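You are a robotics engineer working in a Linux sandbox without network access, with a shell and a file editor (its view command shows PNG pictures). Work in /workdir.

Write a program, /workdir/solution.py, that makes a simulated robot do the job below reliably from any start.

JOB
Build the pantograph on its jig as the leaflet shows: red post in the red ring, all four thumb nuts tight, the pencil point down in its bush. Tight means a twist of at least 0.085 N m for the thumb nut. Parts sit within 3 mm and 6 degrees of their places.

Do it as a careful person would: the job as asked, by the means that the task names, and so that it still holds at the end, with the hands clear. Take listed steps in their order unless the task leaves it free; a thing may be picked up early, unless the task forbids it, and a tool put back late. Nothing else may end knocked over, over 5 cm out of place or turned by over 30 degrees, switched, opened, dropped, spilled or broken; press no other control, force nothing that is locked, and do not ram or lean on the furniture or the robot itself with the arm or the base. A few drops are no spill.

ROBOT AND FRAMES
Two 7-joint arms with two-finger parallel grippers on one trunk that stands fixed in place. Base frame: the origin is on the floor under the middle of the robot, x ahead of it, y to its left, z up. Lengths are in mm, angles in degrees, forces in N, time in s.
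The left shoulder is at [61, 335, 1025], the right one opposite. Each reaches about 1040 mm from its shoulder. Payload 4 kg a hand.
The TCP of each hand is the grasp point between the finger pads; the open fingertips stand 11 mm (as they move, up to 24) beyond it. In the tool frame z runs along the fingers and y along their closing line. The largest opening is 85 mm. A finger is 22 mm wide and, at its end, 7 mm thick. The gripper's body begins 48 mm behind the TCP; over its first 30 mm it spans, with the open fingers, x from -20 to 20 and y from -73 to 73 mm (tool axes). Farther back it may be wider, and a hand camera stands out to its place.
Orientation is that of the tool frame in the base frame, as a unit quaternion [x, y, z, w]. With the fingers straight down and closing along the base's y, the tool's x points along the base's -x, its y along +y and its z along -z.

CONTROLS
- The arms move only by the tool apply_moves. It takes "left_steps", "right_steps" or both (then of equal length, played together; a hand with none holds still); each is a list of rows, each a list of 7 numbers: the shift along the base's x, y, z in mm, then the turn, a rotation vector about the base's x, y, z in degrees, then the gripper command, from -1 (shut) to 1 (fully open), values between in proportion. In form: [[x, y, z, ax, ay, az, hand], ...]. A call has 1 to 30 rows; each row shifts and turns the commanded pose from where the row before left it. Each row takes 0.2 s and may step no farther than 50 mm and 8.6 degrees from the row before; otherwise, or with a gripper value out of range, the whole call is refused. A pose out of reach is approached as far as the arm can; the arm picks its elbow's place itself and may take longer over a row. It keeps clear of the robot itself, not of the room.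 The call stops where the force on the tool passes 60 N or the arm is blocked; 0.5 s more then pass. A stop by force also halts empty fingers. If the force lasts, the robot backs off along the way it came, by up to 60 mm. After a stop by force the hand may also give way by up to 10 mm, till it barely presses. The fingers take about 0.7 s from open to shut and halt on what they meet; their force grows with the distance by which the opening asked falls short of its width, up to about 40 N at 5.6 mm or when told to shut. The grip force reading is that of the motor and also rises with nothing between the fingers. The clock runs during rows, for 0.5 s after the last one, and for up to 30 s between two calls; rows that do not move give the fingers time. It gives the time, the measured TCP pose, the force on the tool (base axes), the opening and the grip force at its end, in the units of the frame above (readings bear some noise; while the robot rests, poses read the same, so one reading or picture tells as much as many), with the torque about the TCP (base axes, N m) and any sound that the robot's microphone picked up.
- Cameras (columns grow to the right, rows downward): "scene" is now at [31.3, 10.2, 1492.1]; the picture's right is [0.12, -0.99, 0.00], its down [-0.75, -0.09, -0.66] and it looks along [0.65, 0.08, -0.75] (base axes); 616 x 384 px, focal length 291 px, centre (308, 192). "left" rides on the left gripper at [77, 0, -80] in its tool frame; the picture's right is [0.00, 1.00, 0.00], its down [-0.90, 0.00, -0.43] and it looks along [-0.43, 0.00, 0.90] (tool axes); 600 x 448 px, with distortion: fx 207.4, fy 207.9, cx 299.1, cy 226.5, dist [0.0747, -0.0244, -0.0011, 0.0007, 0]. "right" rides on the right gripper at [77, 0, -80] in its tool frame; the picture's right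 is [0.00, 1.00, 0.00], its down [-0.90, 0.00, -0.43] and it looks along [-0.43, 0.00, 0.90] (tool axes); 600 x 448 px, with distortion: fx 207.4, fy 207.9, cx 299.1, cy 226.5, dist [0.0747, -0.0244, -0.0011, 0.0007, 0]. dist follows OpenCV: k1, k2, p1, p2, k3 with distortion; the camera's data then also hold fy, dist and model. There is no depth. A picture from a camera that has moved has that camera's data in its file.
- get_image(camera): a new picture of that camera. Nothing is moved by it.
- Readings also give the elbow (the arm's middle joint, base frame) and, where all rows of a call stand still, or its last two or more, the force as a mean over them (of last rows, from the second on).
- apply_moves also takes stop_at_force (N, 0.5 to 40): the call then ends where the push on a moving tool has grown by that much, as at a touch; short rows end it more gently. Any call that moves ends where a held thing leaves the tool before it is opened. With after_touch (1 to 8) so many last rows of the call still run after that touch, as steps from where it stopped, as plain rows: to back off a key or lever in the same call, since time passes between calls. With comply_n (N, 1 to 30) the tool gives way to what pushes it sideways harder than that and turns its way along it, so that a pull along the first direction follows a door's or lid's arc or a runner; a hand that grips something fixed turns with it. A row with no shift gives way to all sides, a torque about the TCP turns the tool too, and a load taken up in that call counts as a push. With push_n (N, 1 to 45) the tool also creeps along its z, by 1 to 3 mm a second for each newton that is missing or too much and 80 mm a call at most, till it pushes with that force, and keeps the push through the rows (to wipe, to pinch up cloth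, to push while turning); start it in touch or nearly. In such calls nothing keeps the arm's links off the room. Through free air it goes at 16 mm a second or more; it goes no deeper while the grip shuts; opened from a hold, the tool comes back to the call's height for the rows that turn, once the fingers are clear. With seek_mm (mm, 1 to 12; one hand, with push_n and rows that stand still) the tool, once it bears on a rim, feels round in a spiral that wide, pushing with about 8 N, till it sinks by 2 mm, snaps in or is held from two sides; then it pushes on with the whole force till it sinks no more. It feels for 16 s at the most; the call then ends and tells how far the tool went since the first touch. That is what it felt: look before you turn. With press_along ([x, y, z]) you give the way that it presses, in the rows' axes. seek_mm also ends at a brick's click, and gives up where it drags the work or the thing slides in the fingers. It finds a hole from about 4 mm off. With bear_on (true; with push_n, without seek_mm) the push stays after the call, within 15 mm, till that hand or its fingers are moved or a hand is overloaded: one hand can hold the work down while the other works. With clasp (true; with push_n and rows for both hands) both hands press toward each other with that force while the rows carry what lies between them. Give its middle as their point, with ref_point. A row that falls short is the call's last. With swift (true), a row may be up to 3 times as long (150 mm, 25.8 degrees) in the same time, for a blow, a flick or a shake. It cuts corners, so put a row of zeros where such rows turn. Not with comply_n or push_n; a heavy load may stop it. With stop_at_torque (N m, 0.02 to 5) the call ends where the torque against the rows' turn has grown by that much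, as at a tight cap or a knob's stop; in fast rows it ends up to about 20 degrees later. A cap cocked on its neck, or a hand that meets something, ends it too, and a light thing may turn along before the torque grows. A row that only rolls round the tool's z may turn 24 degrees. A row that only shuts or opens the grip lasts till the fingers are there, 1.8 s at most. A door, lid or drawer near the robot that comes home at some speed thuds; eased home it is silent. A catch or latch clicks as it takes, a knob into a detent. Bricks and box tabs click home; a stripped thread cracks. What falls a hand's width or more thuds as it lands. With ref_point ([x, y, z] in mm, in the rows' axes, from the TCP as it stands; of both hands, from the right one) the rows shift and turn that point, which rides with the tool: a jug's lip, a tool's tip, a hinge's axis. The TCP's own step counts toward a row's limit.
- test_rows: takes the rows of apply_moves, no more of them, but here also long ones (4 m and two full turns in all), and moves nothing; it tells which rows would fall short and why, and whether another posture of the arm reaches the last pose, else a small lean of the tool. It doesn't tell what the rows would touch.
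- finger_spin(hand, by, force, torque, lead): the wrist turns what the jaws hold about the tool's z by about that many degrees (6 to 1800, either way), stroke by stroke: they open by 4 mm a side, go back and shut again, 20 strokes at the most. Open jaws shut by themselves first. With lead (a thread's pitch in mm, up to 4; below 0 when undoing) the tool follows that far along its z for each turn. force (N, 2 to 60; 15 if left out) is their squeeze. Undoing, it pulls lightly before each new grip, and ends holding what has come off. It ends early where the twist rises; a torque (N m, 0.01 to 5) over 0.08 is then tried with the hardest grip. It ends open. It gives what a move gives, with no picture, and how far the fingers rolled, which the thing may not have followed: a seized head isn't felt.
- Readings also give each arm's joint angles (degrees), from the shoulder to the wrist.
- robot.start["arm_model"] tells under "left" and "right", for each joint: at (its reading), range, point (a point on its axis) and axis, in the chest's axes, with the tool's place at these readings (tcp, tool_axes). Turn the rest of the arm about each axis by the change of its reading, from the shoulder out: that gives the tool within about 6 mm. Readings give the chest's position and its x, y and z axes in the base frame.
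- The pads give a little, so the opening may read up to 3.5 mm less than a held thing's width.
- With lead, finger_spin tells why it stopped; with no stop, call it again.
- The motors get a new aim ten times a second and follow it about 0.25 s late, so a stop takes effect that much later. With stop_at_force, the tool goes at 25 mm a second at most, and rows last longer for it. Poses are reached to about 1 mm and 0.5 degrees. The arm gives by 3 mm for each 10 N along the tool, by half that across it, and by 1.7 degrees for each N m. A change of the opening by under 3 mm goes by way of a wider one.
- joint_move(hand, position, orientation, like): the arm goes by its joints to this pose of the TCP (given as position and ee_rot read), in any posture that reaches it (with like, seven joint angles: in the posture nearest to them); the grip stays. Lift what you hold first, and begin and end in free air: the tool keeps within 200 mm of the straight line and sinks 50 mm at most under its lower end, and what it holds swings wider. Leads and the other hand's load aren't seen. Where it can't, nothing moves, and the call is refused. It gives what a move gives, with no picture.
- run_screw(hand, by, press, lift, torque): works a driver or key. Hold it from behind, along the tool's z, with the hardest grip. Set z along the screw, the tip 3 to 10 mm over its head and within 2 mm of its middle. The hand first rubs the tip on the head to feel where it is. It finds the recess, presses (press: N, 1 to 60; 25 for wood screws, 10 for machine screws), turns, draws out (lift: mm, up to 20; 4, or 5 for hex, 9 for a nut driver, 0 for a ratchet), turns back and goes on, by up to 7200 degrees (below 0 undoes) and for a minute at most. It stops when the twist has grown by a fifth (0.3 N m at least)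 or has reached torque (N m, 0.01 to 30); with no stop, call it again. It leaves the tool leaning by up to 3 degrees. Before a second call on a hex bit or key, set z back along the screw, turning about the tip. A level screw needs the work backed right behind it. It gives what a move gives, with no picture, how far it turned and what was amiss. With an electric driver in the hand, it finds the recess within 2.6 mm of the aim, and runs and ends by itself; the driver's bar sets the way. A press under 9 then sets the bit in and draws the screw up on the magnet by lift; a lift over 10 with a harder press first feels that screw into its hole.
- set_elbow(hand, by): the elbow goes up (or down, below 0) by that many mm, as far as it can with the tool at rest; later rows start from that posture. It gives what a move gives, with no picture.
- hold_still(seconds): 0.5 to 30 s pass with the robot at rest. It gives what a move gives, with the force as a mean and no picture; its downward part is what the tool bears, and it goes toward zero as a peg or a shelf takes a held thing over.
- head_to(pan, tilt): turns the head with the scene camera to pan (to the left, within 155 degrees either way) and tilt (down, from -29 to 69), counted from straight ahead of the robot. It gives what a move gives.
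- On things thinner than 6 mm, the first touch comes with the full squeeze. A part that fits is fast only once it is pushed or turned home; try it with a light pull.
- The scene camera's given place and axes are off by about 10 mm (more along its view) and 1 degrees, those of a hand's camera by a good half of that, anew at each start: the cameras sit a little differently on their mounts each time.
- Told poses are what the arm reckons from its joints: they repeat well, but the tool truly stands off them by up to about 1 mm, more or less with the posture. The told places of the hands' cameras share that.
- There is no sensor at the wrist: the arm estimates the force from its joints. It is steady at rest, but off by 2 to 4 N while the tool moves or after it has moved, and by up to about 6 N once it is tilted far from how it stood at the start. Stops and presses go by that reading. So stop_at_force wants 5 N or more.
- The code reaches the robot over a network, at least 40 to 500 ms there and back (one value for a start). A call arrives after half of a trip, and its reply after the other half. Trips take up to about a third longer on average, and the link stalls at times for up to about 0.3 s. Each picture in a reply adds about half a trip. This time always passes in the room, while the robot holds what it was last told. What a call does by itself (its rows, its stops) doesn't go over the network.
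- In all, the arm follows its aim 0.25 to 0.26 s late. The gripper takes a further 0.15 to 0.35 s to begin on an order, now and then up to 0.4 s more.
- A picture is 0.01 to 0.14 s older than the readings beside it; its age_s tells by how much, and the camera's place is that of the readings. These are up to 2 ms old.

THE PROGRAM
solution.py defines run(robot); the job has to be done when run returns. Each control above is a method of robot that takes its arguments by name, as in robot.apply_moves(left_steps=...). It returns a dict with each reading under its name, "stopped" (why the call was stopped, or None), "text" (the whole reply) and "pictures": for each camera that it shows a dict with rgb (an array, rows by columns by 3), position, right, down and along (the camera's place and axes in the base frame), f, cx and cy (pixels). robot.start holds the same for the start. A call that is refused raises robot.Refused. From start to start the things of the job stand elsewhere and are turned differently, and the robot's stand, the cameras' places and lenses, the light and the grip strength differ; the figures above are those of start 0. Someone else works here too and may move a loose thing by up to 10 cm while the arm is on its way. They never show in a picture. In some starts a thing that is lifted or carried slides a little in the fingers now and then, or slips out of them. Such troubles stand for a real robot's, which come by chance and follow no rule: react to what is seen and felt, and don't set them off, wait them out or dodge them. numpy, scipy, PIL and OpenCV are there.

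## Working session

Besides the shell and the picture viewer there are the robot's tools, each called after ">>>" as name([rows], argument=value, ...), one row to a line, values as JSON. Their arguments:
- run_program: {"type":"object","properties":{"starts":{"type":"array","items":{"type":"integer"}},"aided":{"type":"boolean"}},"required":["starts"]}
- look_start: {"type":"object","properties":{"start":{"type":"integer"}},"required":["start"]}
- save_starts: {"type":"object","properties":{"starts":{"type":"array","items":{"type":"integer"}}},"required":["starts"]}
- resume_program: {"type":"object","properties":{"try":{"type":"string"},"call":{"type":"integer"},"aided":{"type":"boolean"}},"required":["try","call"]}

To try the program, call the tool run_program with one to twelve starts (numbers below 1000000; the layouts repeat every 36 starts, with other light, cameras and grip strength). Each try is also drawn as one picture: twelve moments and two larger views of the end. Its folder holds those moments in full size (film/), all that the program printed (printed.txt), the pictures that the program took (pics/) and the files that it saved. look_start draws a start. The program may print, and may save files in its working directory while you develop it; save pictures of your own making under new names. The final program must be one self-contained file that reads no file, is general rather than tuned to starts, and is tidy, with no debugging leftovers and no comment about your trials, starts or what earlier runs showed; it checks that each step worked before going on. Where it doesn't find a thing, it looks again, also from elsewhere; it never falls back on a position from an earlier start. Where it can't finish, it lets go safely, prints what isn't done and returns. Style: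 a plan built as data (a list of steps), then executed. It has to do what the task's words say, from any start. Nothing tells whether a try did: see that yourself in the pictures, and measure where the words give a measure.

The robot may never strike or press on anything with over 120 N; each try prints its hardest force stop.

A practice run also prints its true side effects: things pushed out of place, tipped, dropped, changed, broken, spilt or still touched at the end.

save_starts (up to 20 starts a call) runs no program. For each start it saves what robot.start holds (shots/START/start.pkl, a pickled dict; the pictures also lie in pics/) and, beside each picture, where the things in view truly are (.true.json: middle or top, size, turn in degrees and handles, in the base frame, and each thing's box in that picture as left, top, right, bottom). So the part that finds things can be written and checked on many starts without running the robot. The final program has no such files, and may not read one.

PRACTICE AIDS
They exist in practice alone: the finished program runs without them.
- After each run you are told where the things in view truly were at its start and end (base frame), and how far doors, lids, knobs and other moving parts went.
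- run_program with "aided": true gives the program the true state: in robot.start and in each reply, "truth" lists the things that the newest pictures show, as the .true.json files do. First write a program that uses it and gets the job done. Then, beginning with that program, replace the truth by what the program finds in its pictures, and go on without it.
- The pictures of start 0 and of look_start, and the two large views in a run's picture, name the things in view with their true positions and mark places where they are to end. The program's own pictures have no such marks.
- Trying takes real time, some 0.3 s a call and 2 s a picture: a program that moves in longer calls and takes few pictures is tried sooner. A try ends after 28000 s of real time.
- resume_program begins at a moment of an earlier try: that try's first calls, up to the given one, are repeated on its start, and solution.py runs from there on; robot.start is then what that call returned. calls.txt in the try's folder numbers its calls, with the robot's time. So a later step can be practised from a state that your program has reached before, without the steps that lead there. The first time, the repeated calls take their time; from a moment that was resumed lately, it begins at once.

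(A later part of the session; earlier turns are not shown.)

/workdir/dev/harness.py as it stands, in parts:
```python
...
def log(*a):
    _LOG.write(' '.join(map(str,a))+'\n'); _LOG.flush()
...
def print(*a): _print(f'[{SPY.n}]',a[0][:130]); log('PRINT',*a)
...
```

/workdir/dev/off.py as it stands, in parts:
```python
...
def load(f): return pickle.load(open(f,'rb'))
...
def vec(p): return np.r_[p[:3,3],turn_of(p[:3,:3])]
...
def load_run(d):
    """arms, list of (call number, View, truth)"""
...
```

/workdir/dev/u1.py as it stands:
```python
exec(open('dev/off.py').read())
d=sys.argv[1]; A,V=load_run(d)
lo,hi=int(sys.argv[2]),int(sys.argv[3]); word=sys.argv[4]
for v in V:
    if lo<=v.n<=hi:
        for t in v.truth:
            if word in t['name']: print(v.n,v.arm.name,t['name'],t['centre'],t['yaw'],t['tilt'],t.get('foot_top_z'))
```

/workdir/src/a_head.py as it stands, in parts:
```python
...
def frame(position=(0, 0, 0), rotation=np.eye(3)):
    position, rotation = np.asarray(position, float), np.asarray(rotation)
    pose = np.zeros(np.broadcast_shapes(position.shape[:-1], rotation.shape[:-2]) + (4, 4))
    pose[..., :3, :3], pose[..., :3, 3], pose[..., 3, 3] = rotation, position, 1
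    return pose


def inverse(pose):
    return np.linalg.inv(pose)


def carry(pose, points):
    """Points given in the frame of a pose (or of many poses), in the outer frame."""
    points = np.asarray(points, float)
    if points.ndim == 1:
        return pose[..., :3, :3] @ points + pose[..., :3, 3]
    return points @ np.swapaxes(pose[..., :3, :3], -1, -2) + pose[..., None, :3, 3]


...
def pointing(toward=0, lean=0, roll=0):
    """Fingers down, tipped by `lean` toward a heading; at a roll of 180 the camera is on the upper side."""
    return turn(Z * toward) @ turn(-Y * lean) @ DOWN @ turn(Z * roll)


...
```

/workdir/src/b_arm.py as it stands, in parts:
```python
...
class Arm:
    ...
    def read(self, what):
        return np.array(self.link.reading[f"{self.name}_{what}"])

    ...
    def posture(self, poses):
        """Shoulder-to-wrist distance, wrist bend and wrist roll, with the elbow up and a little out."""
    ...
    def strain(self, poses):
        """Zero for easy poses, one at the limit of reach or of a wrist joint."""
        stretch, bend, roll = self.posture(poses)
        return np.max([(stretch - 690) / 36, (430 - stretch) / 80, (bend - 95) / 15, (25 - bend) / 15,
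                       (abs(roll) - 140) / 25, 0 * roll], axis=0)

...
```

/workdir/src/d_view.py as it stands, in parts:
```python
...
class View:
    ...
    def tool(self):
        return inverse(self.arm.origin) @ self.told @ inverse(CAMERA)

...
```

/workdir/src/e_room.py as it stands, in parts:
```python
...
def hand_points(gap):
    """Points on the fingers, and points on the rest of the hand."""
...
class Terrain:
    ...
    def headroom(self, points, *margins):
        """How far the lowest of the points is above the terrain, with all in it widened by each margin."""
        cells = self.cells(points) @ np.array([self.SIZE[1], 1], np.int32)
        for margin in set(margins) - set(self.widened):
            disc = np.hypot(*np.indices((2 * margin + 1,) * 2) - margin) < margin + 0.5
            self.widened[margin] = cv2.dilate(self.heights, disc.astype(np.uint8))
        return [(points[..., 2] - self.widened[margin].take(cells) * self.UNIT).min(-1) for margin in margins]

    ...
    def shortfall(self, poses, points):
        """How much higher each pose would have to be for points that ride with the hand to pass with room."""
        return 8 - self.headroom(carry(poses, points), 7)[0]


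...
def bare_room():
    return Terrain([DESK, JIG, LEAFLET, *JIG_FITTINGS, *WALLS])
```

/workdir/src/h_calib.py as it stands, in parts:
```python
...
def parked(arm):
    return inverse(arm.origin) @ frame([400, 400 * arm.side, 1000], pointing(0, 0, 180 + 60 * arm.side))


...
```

View /workdir/m.png

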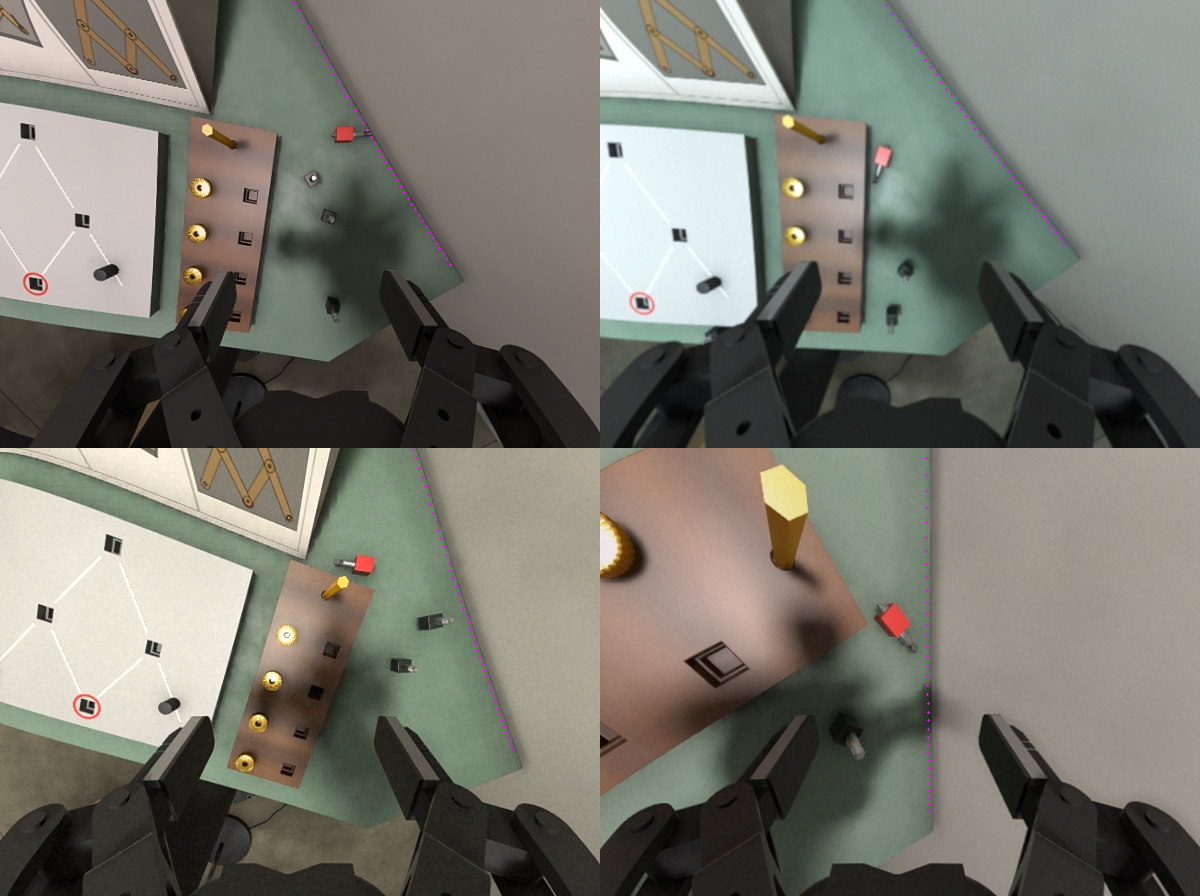

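```bash
cd /workdir; grep -n 'left the tool' -B5 -A1 runs/016_start9/log.txt | head -24 | cut -c1-330; echo; grep -v '^  #' runs/016_start12/log.txt | grep -v 'SEEN \(NUT\|LONG\|SHORT\|BUSH\|REST\|BOARD\|PENC\)' | cut -c1-170 | sed -n '33,70p'; python3 dev/u1.py runs/016_start12 140 260 red | uniq -f2
```

```text
326-  #233 apply l t486.9 T780 [599.5, 71.4, 806.0] sw -0.1 -0.2 tw 4.4 F [-0.1, 1.3, -0.5] Tz -0.03 w 20.5 4.7 j7 116.3
327-  #234 apply l t497.3 T802 [599.8, 71.4, 805.1] sw -0.1 -0.3 tw 4.6 F [0.3, 0.8, 0.7] Tz -0.04 w 20.5 4.2 j7 115.4
328-  #235 apply l t507.9 T825 [599.5, 71.5, 804.6] sw -0.1 -0.1 tw 4.5 F [-0.3, 1.3, -0.7] Tz -0.05 w 20.5 3.8 j7 120.3
329-  #236 apply l t518.2 T844 [599.7, 71.6, 804.1] sw -0.1 -0.2 tw 4.2 F [-0.3, 1.2, 0.5] Tz 0.05 w 20.5 4.3 j7 116.3
330-  #237 apply l t528.6 T864 [599.9, 71.6, 803.1] sw -0.2 -0.2 tw 4.6 F [1.5, 0.9, 1.1] Tz -0.05 w 20.9 5.0 j7 115.0
331:  #238 apply l t535.9 T875 [599.9, 72.2, 802.1] sw 0.2 0.2 tw -139.1 F [0.2, 0.2, 0.2] Tz 0.07 w 20.9 3.9 j7 -54.1 stopped in row 19 (left hand): the held thing left the tool;  is now the measured one
332:PRINT Trying to screw a thumb nut tight on the ring post: the left hand was stopped: stopped in row 19 (left hand): the held thing left the tool; the commanded pose is now the measured one.
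333-  #239 apply l t536.8 T877 [598.6, 71.9, 801.1] sw 0.3 0.2 tw -139.1 F [0.7, 0.4, 0.9] Tz 0.14 w 26.6 0.0 j7 -54.1
--
341-  #245 apply l t548.9 T891 [598.9, 70.6, 825.8] sw -0.2 -0.1 tw -79.4 F [0.8, 0.1, 0.5] Tz -0.04 w 28.4 0.0 j7 -107.5
342-  #246 pic left
343-  #247 apply l t549.8 T893 [598.8, 71.8, 826.0] sw -0.1 -0.2 tw -79.4 F [0.5, 1.7, 0.8] Tz -0.11 w 28.4 0.0 j7 -107.3
344-  #248 apply l t551.4 T894 [599.2, 71.9, 808.5] sw -0.1 -0.1 tw -79.4 F [-0.2, 0.4, 0.7] Tz -0.06 w 28.4 0.1 j7 -106.9
345-   felt False [-0.02  0.02 56.11]
346:  #249 apply l t556.3 T907 [600.4, 71.2, 811.5] sw 0.3 -0.5 tw 66.2 F [-0.5, 1.0, -0.2] Tz -0.05 w 18.0 0.0 j7 71.4 stopped in row 13 (left hand): the held thing left the tool;  is now the measured one
347:PRINT Trying to screw a thumb nut tight on the ring post: the left hand was stopped: stopped in row 13 (left hand): the held thing left the tool; the commanded pose is now the measured one.
348-  #250 apply l t557.6 T909 [600.1, 70.7, 811.2] sw 0.4 -0.4 tw 66.2 F [0.2, 1.0, -0.8] Tz -0.09 w 27.4 0.0 j7 71.4
--
356-  #256 apply l t571.7 T924 [599.1, 71.2, 826.3] sw 0.0 -0.0 tw -79.7 F [-0.3, 0.1, 1.1] Tz 0.12 w 28.4 0.0 j7 -110.3
357-  #257 pic left
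358-  #258 apply l t572.6 T926 [599.2, 71.2, 826.5] sw 0.0 -0.0 tw -79.7 F [0.2, -0.6, 0.3] Tz 0.10 w 28.4 0.1 j7 -110.3
359-  #259 apply l t574.2 T928 [599.6, 70.7, 808.2] sw -0.2 -0.0 tw -79.7 F [1.0, 1.0, 0.3] Tz -0.19 w 28.4 0.2 j7 -109.9
360-   felt False [ 0.   -0.04 56.11]
361:  #260 apply l t580.6 T944 [600.2, 71.3, 808.4] sw 0.1 -0.2 tw 4.2 F [-0.3, -0.3, 1.4] Tz -0.08 w 20.9 3.6 j7 117.4 stopped in row 14 (left hand): the held thing left the tool;  is now the measured one

   FIT pick 0.57 68.0 [ 0.79  0.79 -0.  ] [-0.   -0.   -1.24]
   felt False [ 175.88 -271.97    4.  ]
PUT RED_POST 0.46 [ 177.2 -267.1  -11. ] tilt 90 right cost 13.0 w45.5 final False tool [ 175.92 -271.92    3.95] -> [93.4  -4.8  21.98] lean 0>0
   felt False [93.42 -4.8  21.47]
PICK RED_POST 0.46 [89.1 -7.3  7. ] tilt 90 right cost 3.9 w14.0 final True tool [ 95.38 -18.22  26.67] -> [ -0.   -19.67  26.36] lean 45>45
   FIT pick 0.79 64.0 [ 1.29 -0.07 -0.  ] [-0.   -0.   -1.25]
   felt False [ 96.43 -18.39  26.68]
PUT RED_POST 0.46 [90.4 -7.4  7. ] tilt 90 right cost 3.9 w14.0 final True tool [ 96.42 -18.43  26.66] -> [ -0.   -19.67  26.36] lean 45>45
   felt False [  0.01 -19.71  25.91]
OFFSET RED_POST 10.26 fit 0.69 [-0.26 -0.69 10.05 -1.1  -0.31 -1.53]
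PRINT Trying to set the red post in the red ring: the red post does not sit in its place.
OFFSET RED_POST 12.38 fit 0.63 [-0.71 -0.59 11.97 -1.22  2.   -0.88]
SURVEY
CLOSER BLACK_POST 0.34 [ 68.  221.3   1.8] tilt 90
  SEEN BLACK_POST 0.56 [  -1.7 -290.7    4.7] tilt 0
  SEEN BLACK_POST 0.55 [  57.9 -303.2    4.8] tilt 0
  SEEN BLACK_POST 0.54 [-34.8 -80.7   4.7] tilt 0
PRINT Trying to set the red post in the red ring: no loose red post is to be seen.
OFFSET RED_POST 11.89 fit 0.74 [-0.1   0.89 11.74  0.28  0.7   0.12]
SURVEY
CLOSER BLACK_POST 0.32 [ 63.  323.6  -0.5] tilt 52
  SEEN BLACK_POST 0.61 [  -1.6 -290.6    4.8] tilt 0
  SEEN BLACK_POST 0.48 [  57.8 -303.2    4.7] tilt 0
  SEEN BLACK_POST 0.48 [-34.9 -81.    4.7] tilt 0
  SEEN BLACK_POST 0.42 [ 93.9 273.7  -4.1] tilt 80
PRINT Trying to set the red post in the red ring: no loose red post is to be seen.
PRINT Not done: set the red post in the red ring; set a black post in the far pocket; set a black post in the left pocket; set a black post in the right pocket; lay the p
140 right red tracer post [706.0, -267.0, 742.0] 74.0 90 [735.0, 749.0]
164 right red tracer post [619.0, -6.0, 766.0] -152.0 90 [759.0, 773.0]
170 right red tracer post [619.0, -6.0, 760.0] -151.0 90 [753.0, 767.0]
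177 right red tracer post [529.0, 2.0, 781.0] 0.0 0 [758.0, 804.0]
183 right red tracer post [529.0, 0.0, 762.0] -1.0 0 [739.0, 784.0]
```

```bash
cd /workdir; grep -v '^  #' runs/016_start17/log.txt | grep -v 'SEEN \(NUT\|LONG\|SHORT\|BUSH\|REST\|BOARD\|PENC\)' | cut -c1-170 | sed -n '5,75p'; python3 dev/u1.py runs/016_start17 1 400 black | awk '{print $5,$6,$7,$9}' | sort | uniq -c | sort -rn | head -12
```

```text
STEP 0 set the red post in the red ring
SURVEY
  SEEN BLACK_POST 0.62 [-20.7 177.5   4.8] tilt 0
  SEEN BLACK_POST 0.60 [ 204.4 -320.     4.7] tilt 0
  SEEN RED_POST 0.57 [ 233.5 -225.8  -11. ] tilt 90
  SEEN BLACK_POST 0.54 [ 153.2 -310.     4.7] tilt 0
PRINT Trying to set the red post in the red ring: there is no room to grip the red post.
OFFSET RED_POST 3.83 fit 0.85 [ 0.5  -0.28 -3.56 -1.31 -0.65 -0.3 ]
SURVEY
  SEEN BLACK_POST 0.67 [-20.8 176.9   4.8] tilt 0
  SEEN BLACK_POST 0.66 [ 204.3 -320.3    4.7] tilt 0
  SEEN BLACK_POST 0.58 [ 152.9 -310.4    4.8] tilt 0
  SEEN RED_POST 0.52 [ 233.1 -225.7  -11. ] tilt 90
PRINT Trying to set the red post in the red ring: there is no room to grip the red post.
OFFSET RED_POST 7.59 fit 0.84 [ 0.1   0.67 -7.39  1.19 -0.3  -0.01]
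SURVEY
  SEEN BLACK_POST 0.72 [-20.7 177.1   4.8] tilt 0
  SEEN BLACK_POST 0.62 [ 152.9 -310.2    4.7] tilt 0
  SEEN RED_POST 0.60 [ 234.6 -225.8  -11. ] tilt 90
  SEEN BLACK_POST 0.57 [ 204.4 -320.     4.8] tilt 0
PRINT Trying to set the red post in the red ring: there is no room to grip the red post.
OFFSET RED_POST 1.85 fit 0.84 [ 0.16 -0.44 -1.46 -1.77 -0.43 -0.51]
STEP 1 set a black post in the far pocket
SURVEY
CLOSER BLACK_POST 0.76 [ 204.5 -320.     5.9] tilt 3
CLOSER BLACK_POST 0.59 [ 153.4 -310.     6.1] tilt 2
CLOSER BLACK_POST 0.56 [-20.6 176.9   5.8] tilt 2
PRINT Trying to set a black post in the far pocket: the left camera finds no place to look from.
OFFSET BLACK_POST 5.13 fit 0.81 [ 0.39 -0.35 -4.55 -2.33 -1.83 -0.48]
SURVEY
  SEEN BLACK_POST 0.63 [ 153.2 -310.2    4.7] tilt 0
  SEEN RED_POST 0.53 [ 233.1 -225.7  -11. ] tilt 90
  SEEN BLACK_POST 0.50 [ 204.5 -319.9    4.7] tilt 0
PICK BLACK_POST 0.63 [ 153.2 -310.2    4.7] tilt 0 right cost 0.7 w14.0 final True tool [ 146.45 -312.72   23.25] -> [162.36   0.    27.26] lean 15>15
   FIT pick 0.61 37.0 [ 0.04  0.1  -0.  ] [-0.    0.    0.16]
   felt False [ 146.45 -312.59   23.27]
PUT BLACK_POST 0.63 [ 153.3 -310.1    4.7] tilt 0 right cost 0.7 w14.0 final True tool [ 146.49 -312.64   23.25] -> [162.36   0.    27.26] lean 15>15
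   felt False [162.38   0.03  26.81]
OFFSET BLACK_POST 2.3 fit 0.81 [ 0.2   0.24  2.    1.28 -1.01  0.11]
STEP 2 set a black post in the left pocket
PICK BLACK_POST 0.50 [ 204.5 -319.9    4.7] tilt 0 right cost 1.5 w14.0 final True tool [ 197.95 -309.72   21.96] -> [72.73 53.   28.47] lean 15>15
   FIT pick 0.72 59.0 [ 0.32 -1.17 -0.  ] [-0.   -0.   -2.05]
   felt False [ 198.6  -310.68   21.96]
PUT BLACK_POST 0.50 [ 204.8 -321.     4.7] tilt 0 right cost 1.5 w14.0 final True tool [ 198.64 -310.67   21.95] -> [72.73 53.   28.47] lean 15>15
   felt False [72.76 52.96 27.92]
OFFSET BLACK_POST 0.62 fit 0.88 [ 0.15 -0.08  0.46 -0.21 -0.65 -0.05]
STEP 3 set a black post in the right pocket
PRINT Trying to set a black post in the right pocket: no loose black post is to be seen.
OFFSET BLACK_POST 6.01 fit 0.64 [-0.66  0.13 -5.66  1.37  1.36  0.88]
SURVEY
  SEEN RED_POST 0.56 [ 234.2 -225.4  -11. ] tilt 90
PRINT Trying to set a black post in the right pocket: no loose black post is to be seen.
OFFSET BLACK_POST 5.13 fit 0.84 [ 0.45 -0.03 -4.91 -1.15 -0.09 -1.19]
SURVEY
  SEEN BLACK_POST 0.63 [-20.9 177.    4.8] tilt 0
PICK BLACK_POST 0.63 [-20.9 177.    4.8] tilt 0 left cost 0.4 w14.0 final True tool [-15.89 176.55  21.22] -> [ 89.8 -53.   25.2] lean 0>0
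   FIT pick 0.79 49.0 [-0.2   0.11 -0.  ] [-0.   0.   0.2]
   felt False [-16.13 176.66  21.2 ]
PUT BLACK_POST 0.63 [-21.1 177.1   4.8] tilt 0 left cost 0.4 w14.0 final True tool [-16.09 176.68  21.22] -> [ 89.8 -53.   25.2] lean 0>0
   felt False [ 89.78 -53.03  24.74]
OFFSET BLACK_POST 1.42 fit 0.87 [ 0.75 -0.39  0.95 -0.8  -1.64 -0.05]
STEP 4 lay the plain long bar on the pivot, the left post and the far post
PICK LONG_BAR 0.95 [ 94.5 290.    0.3] tilt 0 left cost 0.0 w20 final True tool [ 99.45 289.68  19.44] -> [89.04 50.35 32.11] lean 0>0
   FIT pick 0.96 104.0 [ 0.64  0.88 -0.01] [-0.   -0.    0.13]
   felt False [100.11 290.6   19.46]
PUT LONG_BAR 0.95 [ 95.1 290.8   0.3] tilt 0 left cost 0.0 w20 final True tool [100.09 290.57  19.43] -> [89.04 50.35 32.11] lean 0>0
   felt False [89.01 50.32 31.58]
OFFSET LONG_BAR 1.4 fit 0.97 [-0.45 -0.29  0.69 -1.69 -0.12 -0.14]
STEP 5 lay a short bar on the red post and the right post
PICK SHORT_BAR 0.94 [ 91.9 243.9   0.4] tilt 0 left cost 0.1 w20 final True tool [ 96.85 243.61  19.47] -> [ 46.64 -29.15  32.11] lean 0>0
   FIT pick 0.98 64.0 [1.22 0.91 0.  ] [0.   0.   0.23]
    111 [508.0, 248.0, 758.0] 0
     83 [734.0, -249.0, 758.0] 0
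     79 [682.0, -239.0, 758.0] 0
     67 [613.0, 124.0, 762.0] 0
     36 [698.0, 71.0, 762.0] 0
     35 [699.0, 71.0, 762.0] 0
     15 [617.0, 5.0, 760.0] 90
     15 [612.0, 7.0, 765.0] 54
      7 [614.0, 18.0, 762.0] 0
      1 [698.0, 72.0, 781.0] 0
      1 [613.0, 4.0, 761.0] 83
      1 [613.0, 18.0, 782.0] 0
```

```bash
cd /workdir; cat > dev/slips.py <<'E'
"""deviation of the held thing (truth) from where the program thinks it is, at the hover picture of each put"""
exec(open('dev/off.py').read())
for d in sys.argv[1:]:
    A,V=load_run(d); r=load(d+'/rec.pkl'); out=[]
    for n,k,o in r['notes']:
        if k!='put': continue
        v=next((v for v in V if v.n>n),None)
        if v is None or v.n>n+5 or not v.truth: out.append(f'{n}:-'); continue
        S=globals()[o['shape']]; P=v.arm.origin@v.tool@inverse(o['hold']); c=carry(P,S.middle)
        word={'RED_POST':'red','BLACK_POST':'black','NUT':'nut','PENCIL':'pencil'}.get(o['shape'],' bar')
        T=[t for t in v.truth if word in t['name']]
        if not T: out.append(f'{n}:{o["shape"][:5]} unseen'); continue
        t=min(T,key=lambda t:np.linalg.norm(t['centre']-c)); e=t['centre']-c
        out.append(f'{n}:{o["shape"][:5]} {e[0]:.1f},{e[1]:.1f},{e[2]:.1f} t{t["tilt"]}')
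    print(d,' | '.join(out))
E
python3 dev/slips.py runs/016_start{0,9,12,17};  grep -v '^  #' runs/016_start17/log.txt | grep -v 'SEEN \(NUT\|LONG\|SHORT\|BUSH\|REST\|BOARD\|PENC\)' | cut -c1-170 | sed -n '76,110p'
```

```text
runs/016_start0 62:RED_P 1.2,0.2,-0.1 t90 | 75:RED_P -0.1,0.9,-2.5 t0 | 124:BLACK -0.1,-0.6,0.5 t0 | 140:BLACK -0.3,-0.5,0.5 t1 | 156:BLACK 0.5,-0.9,-0.1 t2 | 169:BLACK -0.6,0.7,-0.3 t0 | 185:LONG_ -0.4,0.0,0.4 t0 | 201:SHORT -0.2,0.2,-0.2 t0 | 217:SHORT -0.6,-0.1,-0.2 t0 | 233:BUSH_ 0.6,1.3,0.3 t0 | 250:NUT 0.7,0.3,0.5 t0 | 292:NUT 0.6,-0.4,-0.9 t1 | 334:NUT 0.6,0.2,0.3 t0 | 377:NUT 0.0,-0.1,0.3 t0 | 435:PENCI -0.2,0.2,-0.6 t0
runs/016_start9 68:RED_P -1.0,-0.5,0.1 t96 | 80:RED_P 0.0,-0.5,-2.6 t0 | 98:BLACK -0.7,-0.1,0.9 t0 | 115:BLACK 0.2,-0.4,0.8 t1 | 131:BLACK -0.1,-1.2,-0.4 t1 | 149:LONG_ -0.1,-0.2,1.1 t1 | 165:SHORT -0.9,0.9,0.1 t1 | 181:SHORT -0.7,-0.2,0.6 t0 | 197:BUSH_ 0.5,-0.0,0.7 t0 | 214:NUT -0.5,-0.9,0.0 t0
runs/016_start12 162:RED_P 0.4,0.6,-0.1 t90 | 174:RED_P -1.0,1.6,-0.9 t0
runs/016_start17 184:BLACK 0.9,-0.2,-1.1 t0 | 200:BLACK 0.0,-0.6,0.0 t0 | 271:BLACK 0.7,-0.3,-0.1 t0 | 287:LONG_ 0.2,-0.1,-1.0 t0 | 303:SHORT 0.0,-0.0,-1.7 t9 | 348:SHORT 0.6,-0.1,-2.0 t5 | 353:SHORT -0.2,0.2,-2.1 t4 | 393:SHORT -0.9,0.2,-0.1 t1 | 437:SHORT 0.5,-0.2,-0.5 t2 | 442:SHORT -0.4,-0.6,-0.8 t2 | 482:SHORT 1.1,-0.0,-0.6 t1 | 526:SHORT -0.4,0.6,-1.8 t4
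   felt False [ 98.11 244.5   19.46]
PUT SHORT_BAR 0.94 [ 93.1 244.8   0.4] tilt 0 left cost 0.1 w20 final True tool [ 98.07 244.54  19.47] -> [ 46.64 -29.15  32.11] lean 0>0
   felt True [ 46.66 -29.16  36.9 ]
   SEEK [ 41.05 -34.38  32.5 ]
OFFSET SHORT_BAR 8.76 fit 0.81 [-2.51 -6.64  1.04  0.74 -3.48 -0.01]
PRINT Trying to lay a short bar on the red post and the right post: the short bar does not sit in its place.
OFFSET SHORT_BAR 9.64 fit 0.81 [-2.78 -6.78 -0.75  0.39 -4.6   0.41]
SURVEY
PICK SHORT_BAR 0.95 [ 89.6 198.1   1.1] tilt 0 left cost 0.1 w20 final True tool [ 94.55 197.89  20.25] -> [ 46.64 -29.15  32.11] lean 0>0
   FIT pick 0.96 64.0 [ 1.28  0.85 -0.01] [-0.   -0.   -0.39]
   felt False [ 95.88 198.7   20.29]
PUT SHORT_BAR 0.95 [ 90.8 199.    1.1] tilt 0 left cost 0.1 w20 final True tool [ 95.83 198.71  20.24] -> [ 46.64 -29.15  32.11] lean 0>0
   felt True [ 46.69 -29.2   40.  ]
   SEEK [ 45.64 -29.78  38.5 ]
PRINT Trying to lay a short bar on the red post and the right post: the short bar does not go in.
PUT SHORT_BAR 0.95 [ 90.8 199.    1.1] tilt 0 left cost 0.1 w20 final False tool [ 95.83 198.71  20.24] -> [ 95.83 198.71  20.24] lean 0>0
   felt False [ 95.87 198.69  19.71]
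OFFSET SHORT_BAR inf fit 0.27 [-0.28 -3.25  2.55  0.43 -1.57 -3.92]
SURVEY
PICK SHORT_BAR 0.83 [ 36.6 -35.6  10.9] tilt 8 left cost 0.1 w20 final True tool [ 41.73 -39.25  30.97] -> [ 49.67 -31.04  32.18] lean 3>8
   FIT pick 0.87 64.0 [ 1.72 -0.49  0.01] [ 0.    0.   -0.07]
   felt False [ 43.4  -39.79  30.98]
PUT SHORT_BAR 0.83 [ 38.3 -36.1  10.9] tilt 8 left cost 0.1 w20 final True tool [ 43.44 -39.75  30.98] -> [ 49.67 -31.04  32.18] lean 3>8
   felt False [ 49.63 -31.08  31.67]
OFFSET SHORT_BAR 7.08 fit 0.87 [ 0.56 -0.36 -1.91 -0.5  -4.87  0.04]
PRINT Trying to lay a short bar on the red post and the right post: the short bar does not sit in its place.
OFFSET SHORT_BAR 6.75 fit 0.88 [ 0.6  -0.22 -1.37 -0.31 -5.07  0.06]
SURVEY
PICK SHORT_BAR 0.92 [ 90.  200.   -0.3] tilt 0 left cost 0.1 w20 final True tool [ 95.04 199.76  18.85] -> [ 46.64 -29.15  32.11] lean 0>0
   FIT pick 0.94 64.0 [0.43 0.42 0.  ] [-0.    0.    0.08]
   felt False [ 95.46 200.22  18.81]
PUT SHORT_BAR 0.92 [ 90.5 200.4  -0.3] tilt 0 left cost 0.1 w20 final True tool [ 95.47 200.19  18.85] -> [ 46.64 -29.15  32.11] lean 0>0
   felt True [ 46.61 -29.11  37.3 ]
   SEEK [ 46.84 -30.47  35.4 ]
PRINT Trying to lay a short bar on the red post and the right post: the short bar does not go in.
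```

```bash
cd /workdir; cat dev/t17.py; ls shots/17 shots/17/pics; python3 - <<'E'
import json,glob
for s in (17,4):
  for f in glob.glob(f'/workdir/shots/{s}/pics/*scene*.true.json'):
    J=json.load(open(f))
    J=J if isinstance(J,list) else J.get('things',J)
    for t in J:
        if 'red' in t['name']: print(s,t)
E
```

```text
exec(open('/workdir/dev/off.py').read())
import json
def bar_at(a,b,z): 
    a,b=np.array(a,float),np.array(b,float); return frame([*(a+b)/2,z],turn(Z*heading(b-a)))
J=JOINTS
STEPS=[(RED_POST,frame([*J['ring'],-14]))]+[(BLACK_POST,frame([*J[k],-14])) for k in('far','left','right')]+[(LONG_BAR,bar_at(PIVOT,J['far'],10)),(SHORT_BAR,bar_at(J['ring'],J['right'],10)),(SHORT_BAR,bar_at(J['ring'],J['left'],16)),(BUSH_BAR,bar_at(J['far'],BUSH,16))]+[(NUT,frame([*J[k],29])) for k in J]+[(PENCIL,frame([*BUSH,0]))]
def layout(s):
    st=load(f'shots/{s}/start.pkl'); A=arms_of(st); seen={}
    for f in glob.glob(f'shots/{s}/pics/*.true.json'):
        for t in json.load(open(f))['things']: seen[(t['name'],tuple(t['centre']))]=t
    rings=np.array([(600,71),(529,71),(600,142),(529,142),(600,-70),(565,107),(529,0),(565,36),(600,0),(635,-35)])
    nuts=np.mean([t['centre'][:2] for t in seen.values() if 'nut' in t['name']],0); bar=np.array([t['centre'][:2] for t in seen.values() if 'plain' in t['name']][0])
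    o=frame([*rings[np.argmin(np.linalg.norm(rings+[70,-182]-nuts,axis=1)+.5*np.linalg.norm(rings+[88,295]-bar,axis=1))],753])
    if not any('board' in k[0] for k in seen): seen['board']=dict(name='fittings board',centre=[nuts[0]+25,nuts[1]-25,748],yaw=-90,tilt=0)
    for a in A.values(): a.move_origin(o)
    return A,[Thing(*true_pose(t,o)) for t in seen.values() if true_pose(t,o)[0] is not None],o
def desc(m):
    f=lambda p:'%2.0f%s'%(angle_between(p[:3,2],-Z),'' if p[2,0]>-.05 else 'v')
    return f'{m.arm.name[0]}{m.cost:.1f}(w{m.width:.0f} {f(m.thing.pose@m.hold)}>{f(m.end@m.hold)}'+(')' if m.final else f' @{m.end[0,3]:.0f},{m.end[1,3]:.0f},t{angle_between(m.end[:3,2],Z):.0f})')
if __name__=='__main__':
  for s in map(int,sys.argv[1:]):
    t0=time.time(); A,loose,o=layout(s); arms=list(A.values()); built=[]; out=f'{s} {o[:2,3]} '
    for shape,goal in STEPS:
        out+=' '+NAMES[shape][:2]+':'
        if not any(t.shape is shape for t in loose): out+='none'; built.append(Thing(shape,goal)); continue
        post=shape in(RED_POST,BLACK_POST)
        goals=np.array([shifted(goal,Z*k) for k in ((0,2.5,5) if post else (0,))]); extra=(0,.6,1.5) if post else 0
        for k in range(4):
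            for regrip in range(3):
                m=min((plan_move(arms,t,Terrain([u for u in loose+built if u is not t],bare_room()),goals,extra,regrip) for t in loose if t.shape is shape),key=lambda m:m.cost)
                if m.cost<(regrip+1)*(REGRIP_COST+2.5): break
            out+=desc(m); m.thing.pose=m.end
            if m.final: break
        loose.remove(m.thing); built.append(Thing(shape,shifted(goal,-Z*6*(shape is NUT))))
        if shape is NUT:
            k=plan_stroke(arms,Terrain(loose+built[:-1],bare_room()),built[-1]); out+=f'[{k.arm.name[0]}{k.cost:.1f} {angle_between(k.start[:3,2],-Z):.0f} {k.angle}]'
    print(out,f'{time.time()-t0:.0f}s',flush=True)
shots/17:
pics
start.pkl

shots/17/pics:
000_left.json
000_left.png
000_left.true.json
000_right.json
000_right.png
000_right.true.json
000_scene.json
000_scene.png
000_scene.true.json
17 {'name': 'red tracer post', 'centre': [764.0, -155.0, 742.0], 'size': [14.0, 14.0, 46.0], 'yaw': -64.0, 'tilt': 90, 'foot_top_z': [735.0, 749.0], 'box': [392, 173, 405, 178]}
4 {'name': 'red tracer post', 'centre': [758.0, -260.0, 742.0], 'size': [14.0, 14.0, 46.0], 'yaw': -169.0, 'tilt': 90, 'foot_top_z': [735.0, 749.0], 'box': [425, 218, 437, 223]}
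```

```bash
cd /workdir; ls runs/002_start1 runs/002_start1/pics runs/004_start0 runs/004_start0/pics pics | head -80
```

```text
pics:

runs/002_start1:
pics

runs/002_start1/pics:
000_left.json
000_left.png
000_right.json
000_right.png
000_scene.json
000_scene.png

runs/004_start0:
bars1.pkl
bars1.png
blk1.pkl
blk1.png
calls.txt
film
film.png
fit1.pkl
fit1.png
jig1.pkl
jig1.png
jig2.pkl
jig2.png
jig3.pkl
jig3.png
leaf1.pkl
leaf1.png
leaf2.pkl
leaf2.png
leaf3.pkl
leaf3.png
leaf4.pkl
leaf4.png
leaf5.pkl
leaf5.png
nut1.pkl
nut1.png
pics
printed.txt
red1.pkl
red1.png
solution.py

runs/004_start0/pics:
000_left.json
000_left.png
000_right.json
000_right.png
000_scene.json
000_scene.png
003_left.json
003_left.png
006_left.json
006_left.png
008_left.json
008_left.png
010_left.json
010_left.png
013_left.json
013_left.png
015_left.json
015_left.png
017_left.json
017_left.png
020_left.json
020_left.png
022_left.json
022_left.png
025_right.json
025_right.png
027_right.json
027_right.png
029_right.json
029_right.png
032_right.json
032_right.png
```

```bash
cd /workdir; python3 - <<'E'
import cv2,numpy as np
ims=[cv2.imread(f'runs/004_start0/leaf{k}.png') for k in (1,2,3,4)]
ims=[cv2.resize(i,None,fx=1.25,fy=1.25,interpolation=cv2.INTER_CUBIC) for i in ims]
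cv2.imwrite('m.png',np.vstack([np.hstack(ims[:2]),np.hstack(ims[2:])]))
E
```

```text
(no output)
```

View /workdir/m.png

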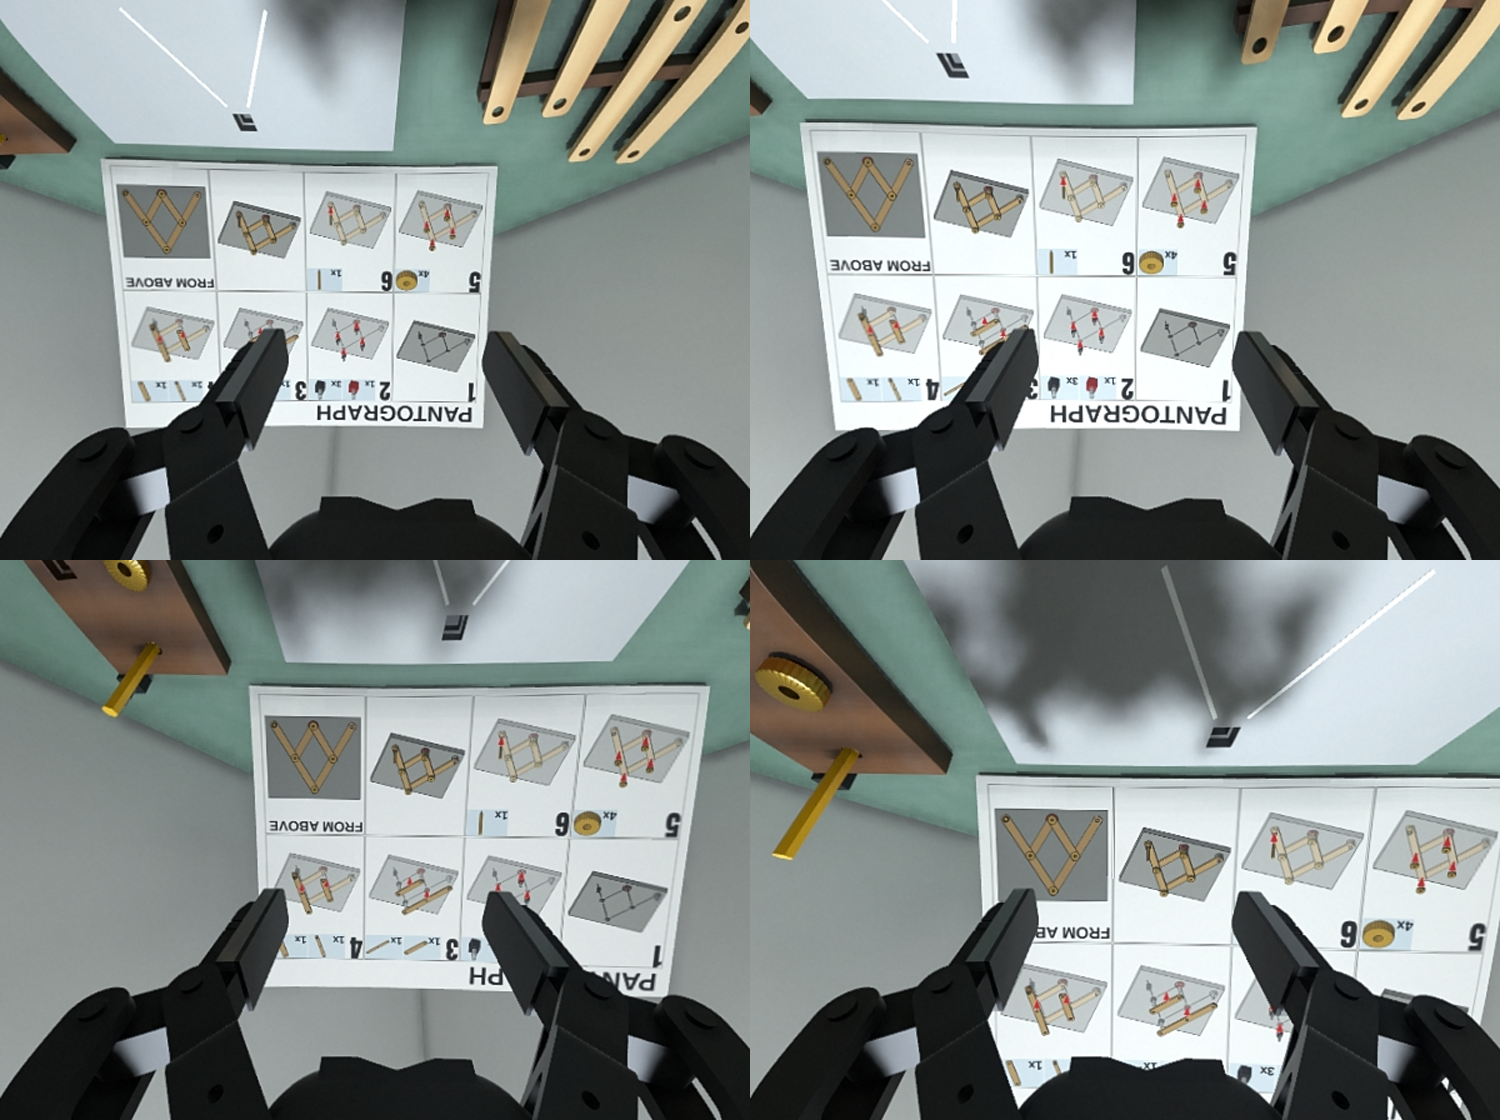

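```bash
cd /workdir; grep -B8 -m1 'no clear way' runs/016_start23/log.txt | cut -c1-170; grep -B8 -m1 'no clear way' runs/016_start4/log.txt | cut -c1-170; cat > dev/u4.py <<'E'
exec(open('dev/off.py').read())
for s in (23,4):
    d=f'runs/016_start{s}'
    A,V=load_run(d); r=load(d+'/rec.pkl')
    n=int(re.findall(r'#(\d+)',open(d+'/log.txt').read().split('no clear way')[0])[-1])
    L=[x[2] for x in r['rec'][:n] if 'left_position' in x[2]][-1]; arm=A['right']; arm.link.reading=L; arm.aim=arm.pose
    pts=np.vstack(hand_points(85)); T=bare_room()
    print(n,vec(arm.aim),T.headroom(carry(arm.aim,pts),0,3,7),np.array(arm.posture(arm.aim)),arm.read('joint angles'))
    start=arm.aim; goal=parked(arm)
    hub=[20, 30 * arm.side, max(start[2, 3], goal[2, 3])]
    for turns in ([], [start[:3, :3], goal[:3, :3]], [pointing(0, 0, 180)]):
        path = np.array([start, *arm.path([start, *(frame(hub, each) for each in turns), goal], 30)])
        print(T.shortfall(path,pts).round(),arm.strain(path).max())
E
sed -i '1i import re' dev/u4.py; python3 dev/u4.py
```

```text
  #121 apply l t305.0 T518 [640.3, 248.9, 888.4] sw -2.1 -14.6 tw -163.0 F [-0.3, -0.4, -1.6] Tz 0.05 w 84.8 0.1 j7 -34.1
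  #122 pic left
  #123 apply l t307.3 T520 [640.7, 368.1, 888.0] sw 1.1 -14.9 tw -151.1 F [0.0, -0.4, 1.7] Tz -0.06 w 84.8 0.1 j7 -33.2
  #124 pic left
CLOSER RED_POST 0.43 [ 210.9 -337.7  -14.4] tilt 100
  #125 apply l t340.9 T591 [400.2, 399.9, 1000.2] sw -0.0 0.2 tw 120.2 F [0.3, 0.0, 0.5] Tz 0.04 w 84.8 0.2 j7 63.4
  #126 apply r t345.0 T595 [752.5, -276.7, 797.4] sw -12.6 -27.3 tw -135.1 F [-2.0, 0.7, 0.5] Tz -0.10 w 84.8 0.1 j7 -3.5
  #127 pic right
PRINT Trying to set the red post in the red ring: the right hand has no clear way.
  #213 apply r t527.3 T883 [651.5, -145.1, 888.4] sw 4.5 -14.3 tw -154.0 F [1.0, -0.6, 2.1] Tz 0.13 w 85.3 0.1 j7 27.3
  #214 pic right
CLOSER RED_POST 0.48 [ 228.9 -331.8  -11.5] tilt 97
  #215 apply r t561.0 T940 [696.9, -294.0, 816.9] sw 4.5 -45.0 tw -69.2 F [0.9, -1.0, 0.4] Tz 0.17 w 85.3 0.1 j7 101.4
  #216 pic right
  #217 apply r t568.2 T946 [589.2, -61.9, 810.2] sw 3.7 -39.7 tw -174.3 F [0.4, -1.7, 1.2] Tz 0.08 w 85.3 0.1 j7 74.1
  #218 apply r t570.9 T949 [672.0, -268.5, 798.4] sw 3.7 -39.7 tw -174.3 F [1.4, -1.9, 1.3] Tz 0.18 w 85.3 0.0 j7 94.4
  #219 pic right
PRINT Trying to set the red post in the red ring: the right hand has no clear way.
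127 [ 153.47 -347.72   44.21  143.68   59.63   28.38] [np.float64(27.06218639375085), np.float64(27.06218639375085), np.float64(27.06218639375085)] [565.76  39.25 -15.12] [ 9.3 52.9 -4.8 80.1 45.9 29.9 -3.5]
[ -19.  -34.  -49.  -64.  -79.  -94. -109. -124. -140. -250. -264. -281. -298. -897. -912. -928.] 0.0
[ -19.  -34.  -48.  -62.  -77.  -91. -106. -120. -119. -131. -130. -146. -175. -189. -204. -209. -215. -221. -228. -212. -212. -228. -246. -246. -246. -246. -246. -246. -246.
 -246. -284. -392. -392. -928. -928. -928.] 1.1020408318025323
[ -19.  -35.  -51.  -68.  -84. -100. -117. -121. -131. -148. -148. -180. -196. -197. -212. -212. -228. -228. -228. -246. -246. -246. -246. -246. -246. -284. -335. -335. -392.
 -928. -928. -928.] 1.1020408318025323
219 [ 143.47 -339.8    45.2  -167.44   -8.18  -60.81] [np.float64(47.28383719207649), np.float64(47.28383719207649), np.float64(47.28383719207649)] [ 416.49   24.05 -129.84] [  45.3   63.    64.1  114.3 -122.1   48.5   94.4]
[ -39.  -53.  -67.  -81.  -96. -111. -126. -142. -160. -280. -293. -308. -322. -928.] 0.548510709387971
[ -39.  -55.  -70.  -86. -101. -117. -132. -130. -145. -161. -176. -192. -192. -207. -210. -212. -214. -216. -217. -219. -221. -224. -228. -212. -228. -228. -246. -246. -246.
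 -246. -246. -246. -246. -246. -246. -284. -335. -335. -928.] 0.297743774366748
[ -39.  -55.  -70.  -86. -102. -117. -133. -132. -148. -164. -180. -195. -195. -212. -212. -228. -228. -228. -228. -246. -246. -246. -246. -246. -246. -246. -335. -335. -335.
 -928.] 0.23492159490631462
```

```bash
cd /workdir; tail -18 runs/016_start23/log.txt | cut -c1-170
```

```text
CLOSER RED_POST 0.43 [ 210.9 -337.7  -14.4] tilt 100
  #125 apply l t340.9 T591 [400.2, 399.9, 1000.2] sw -0.0 0.2 tw 120.2 F [0.3, 0.0, 0.5] Tz 0.04 w 84.8 0.2 j7 63.4
  #126 apply r t345.0 T595 [752.5, -276.7, 797.4] sw -12.6 -27.3 tw -135.1 F [-2.0, 0.7, 0.5] Tz -0.10 w 84.8 0.1 j7 -3.5
  #127 pic right
PRINT Trying to set the red post in the red ring: the right hand has no clear way.
  #128 apply r t346.4 T598 [752.4, -276.9, 797.5] sw -12.6 -27.3 tw -135.1 F [-1.7, 0.8, 0.3] Tz -0.11 w 84.8 0.0 j7 -3.5
  #129 apply r t348.1 T600 [751.7, -276.6, 842.5] sw -12.5 -27.1 tw -135.1 F [-0.7, 0.5, -0.1] Tz 0.17 w 84.8 0.0 j7 0.9
PRINT Trying to set the red post in the red ring: the right hand has no clear way.
  #130 apply r t349.0 T601 [752.0, -276.6, 842.6] sw -12.6 -27.3 tw -135.1 F [-0.8, 0.3, -0.1] Tz 0.15 w 84.8 0.0 j7 0.9
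  #131 apply r t350.5 T602 [752.3, -276.9, 873.8] sw -12.6 -27.3 tw -135.1 F [-1.7, 0.0, -0.8] Tz 0.03 w 84.8 0.0 j7 3.2
PRINT Trying to set the red post in the red ring: the right hand has no clear way.
  #132 apply r t351.5 T603 [752.1, -276.5, 873.3] sw -12.6 -27.3 tw -135.1 F [-1.8, 0.3, -0.2] Tz -0.01 w 84.8 0.1 j7 3.2
  #133 apply r t352.4 T604 [752.1, -276.5, 873.4] sw -12.6 -27.3 tw -135.1 F [-1.6, 0.3, -0.1] Tz 0.03 w 84.8 0.1 j7 3.2
PRINT Trying to set the red post in the red ring: the right hand has no clear way.
  #134 apply r t353.3 T605 [752.1, -276.5, 873.4] sw -12.6 -27.3 tw -135.1 F [-1.7, 0.3, 0.1] Tz 0.02 w 84.8 0.1 j7 3.2
  #135 apply r t354.2 T605 [752.1, -276.5, 873.4] sw -12.6 -27.3 tw -135.1 F [-1.8, 0.3, -0.1] Tz 0.04 w 84.8 0.1 j7 3.2
PRINT Stopped: the right hand has no clear way.
PRINT Not done: set the red post in the red ring; set a black post in the far pocket; set a black post in the left pocket; set a black post in the right pocket; lay the p
```

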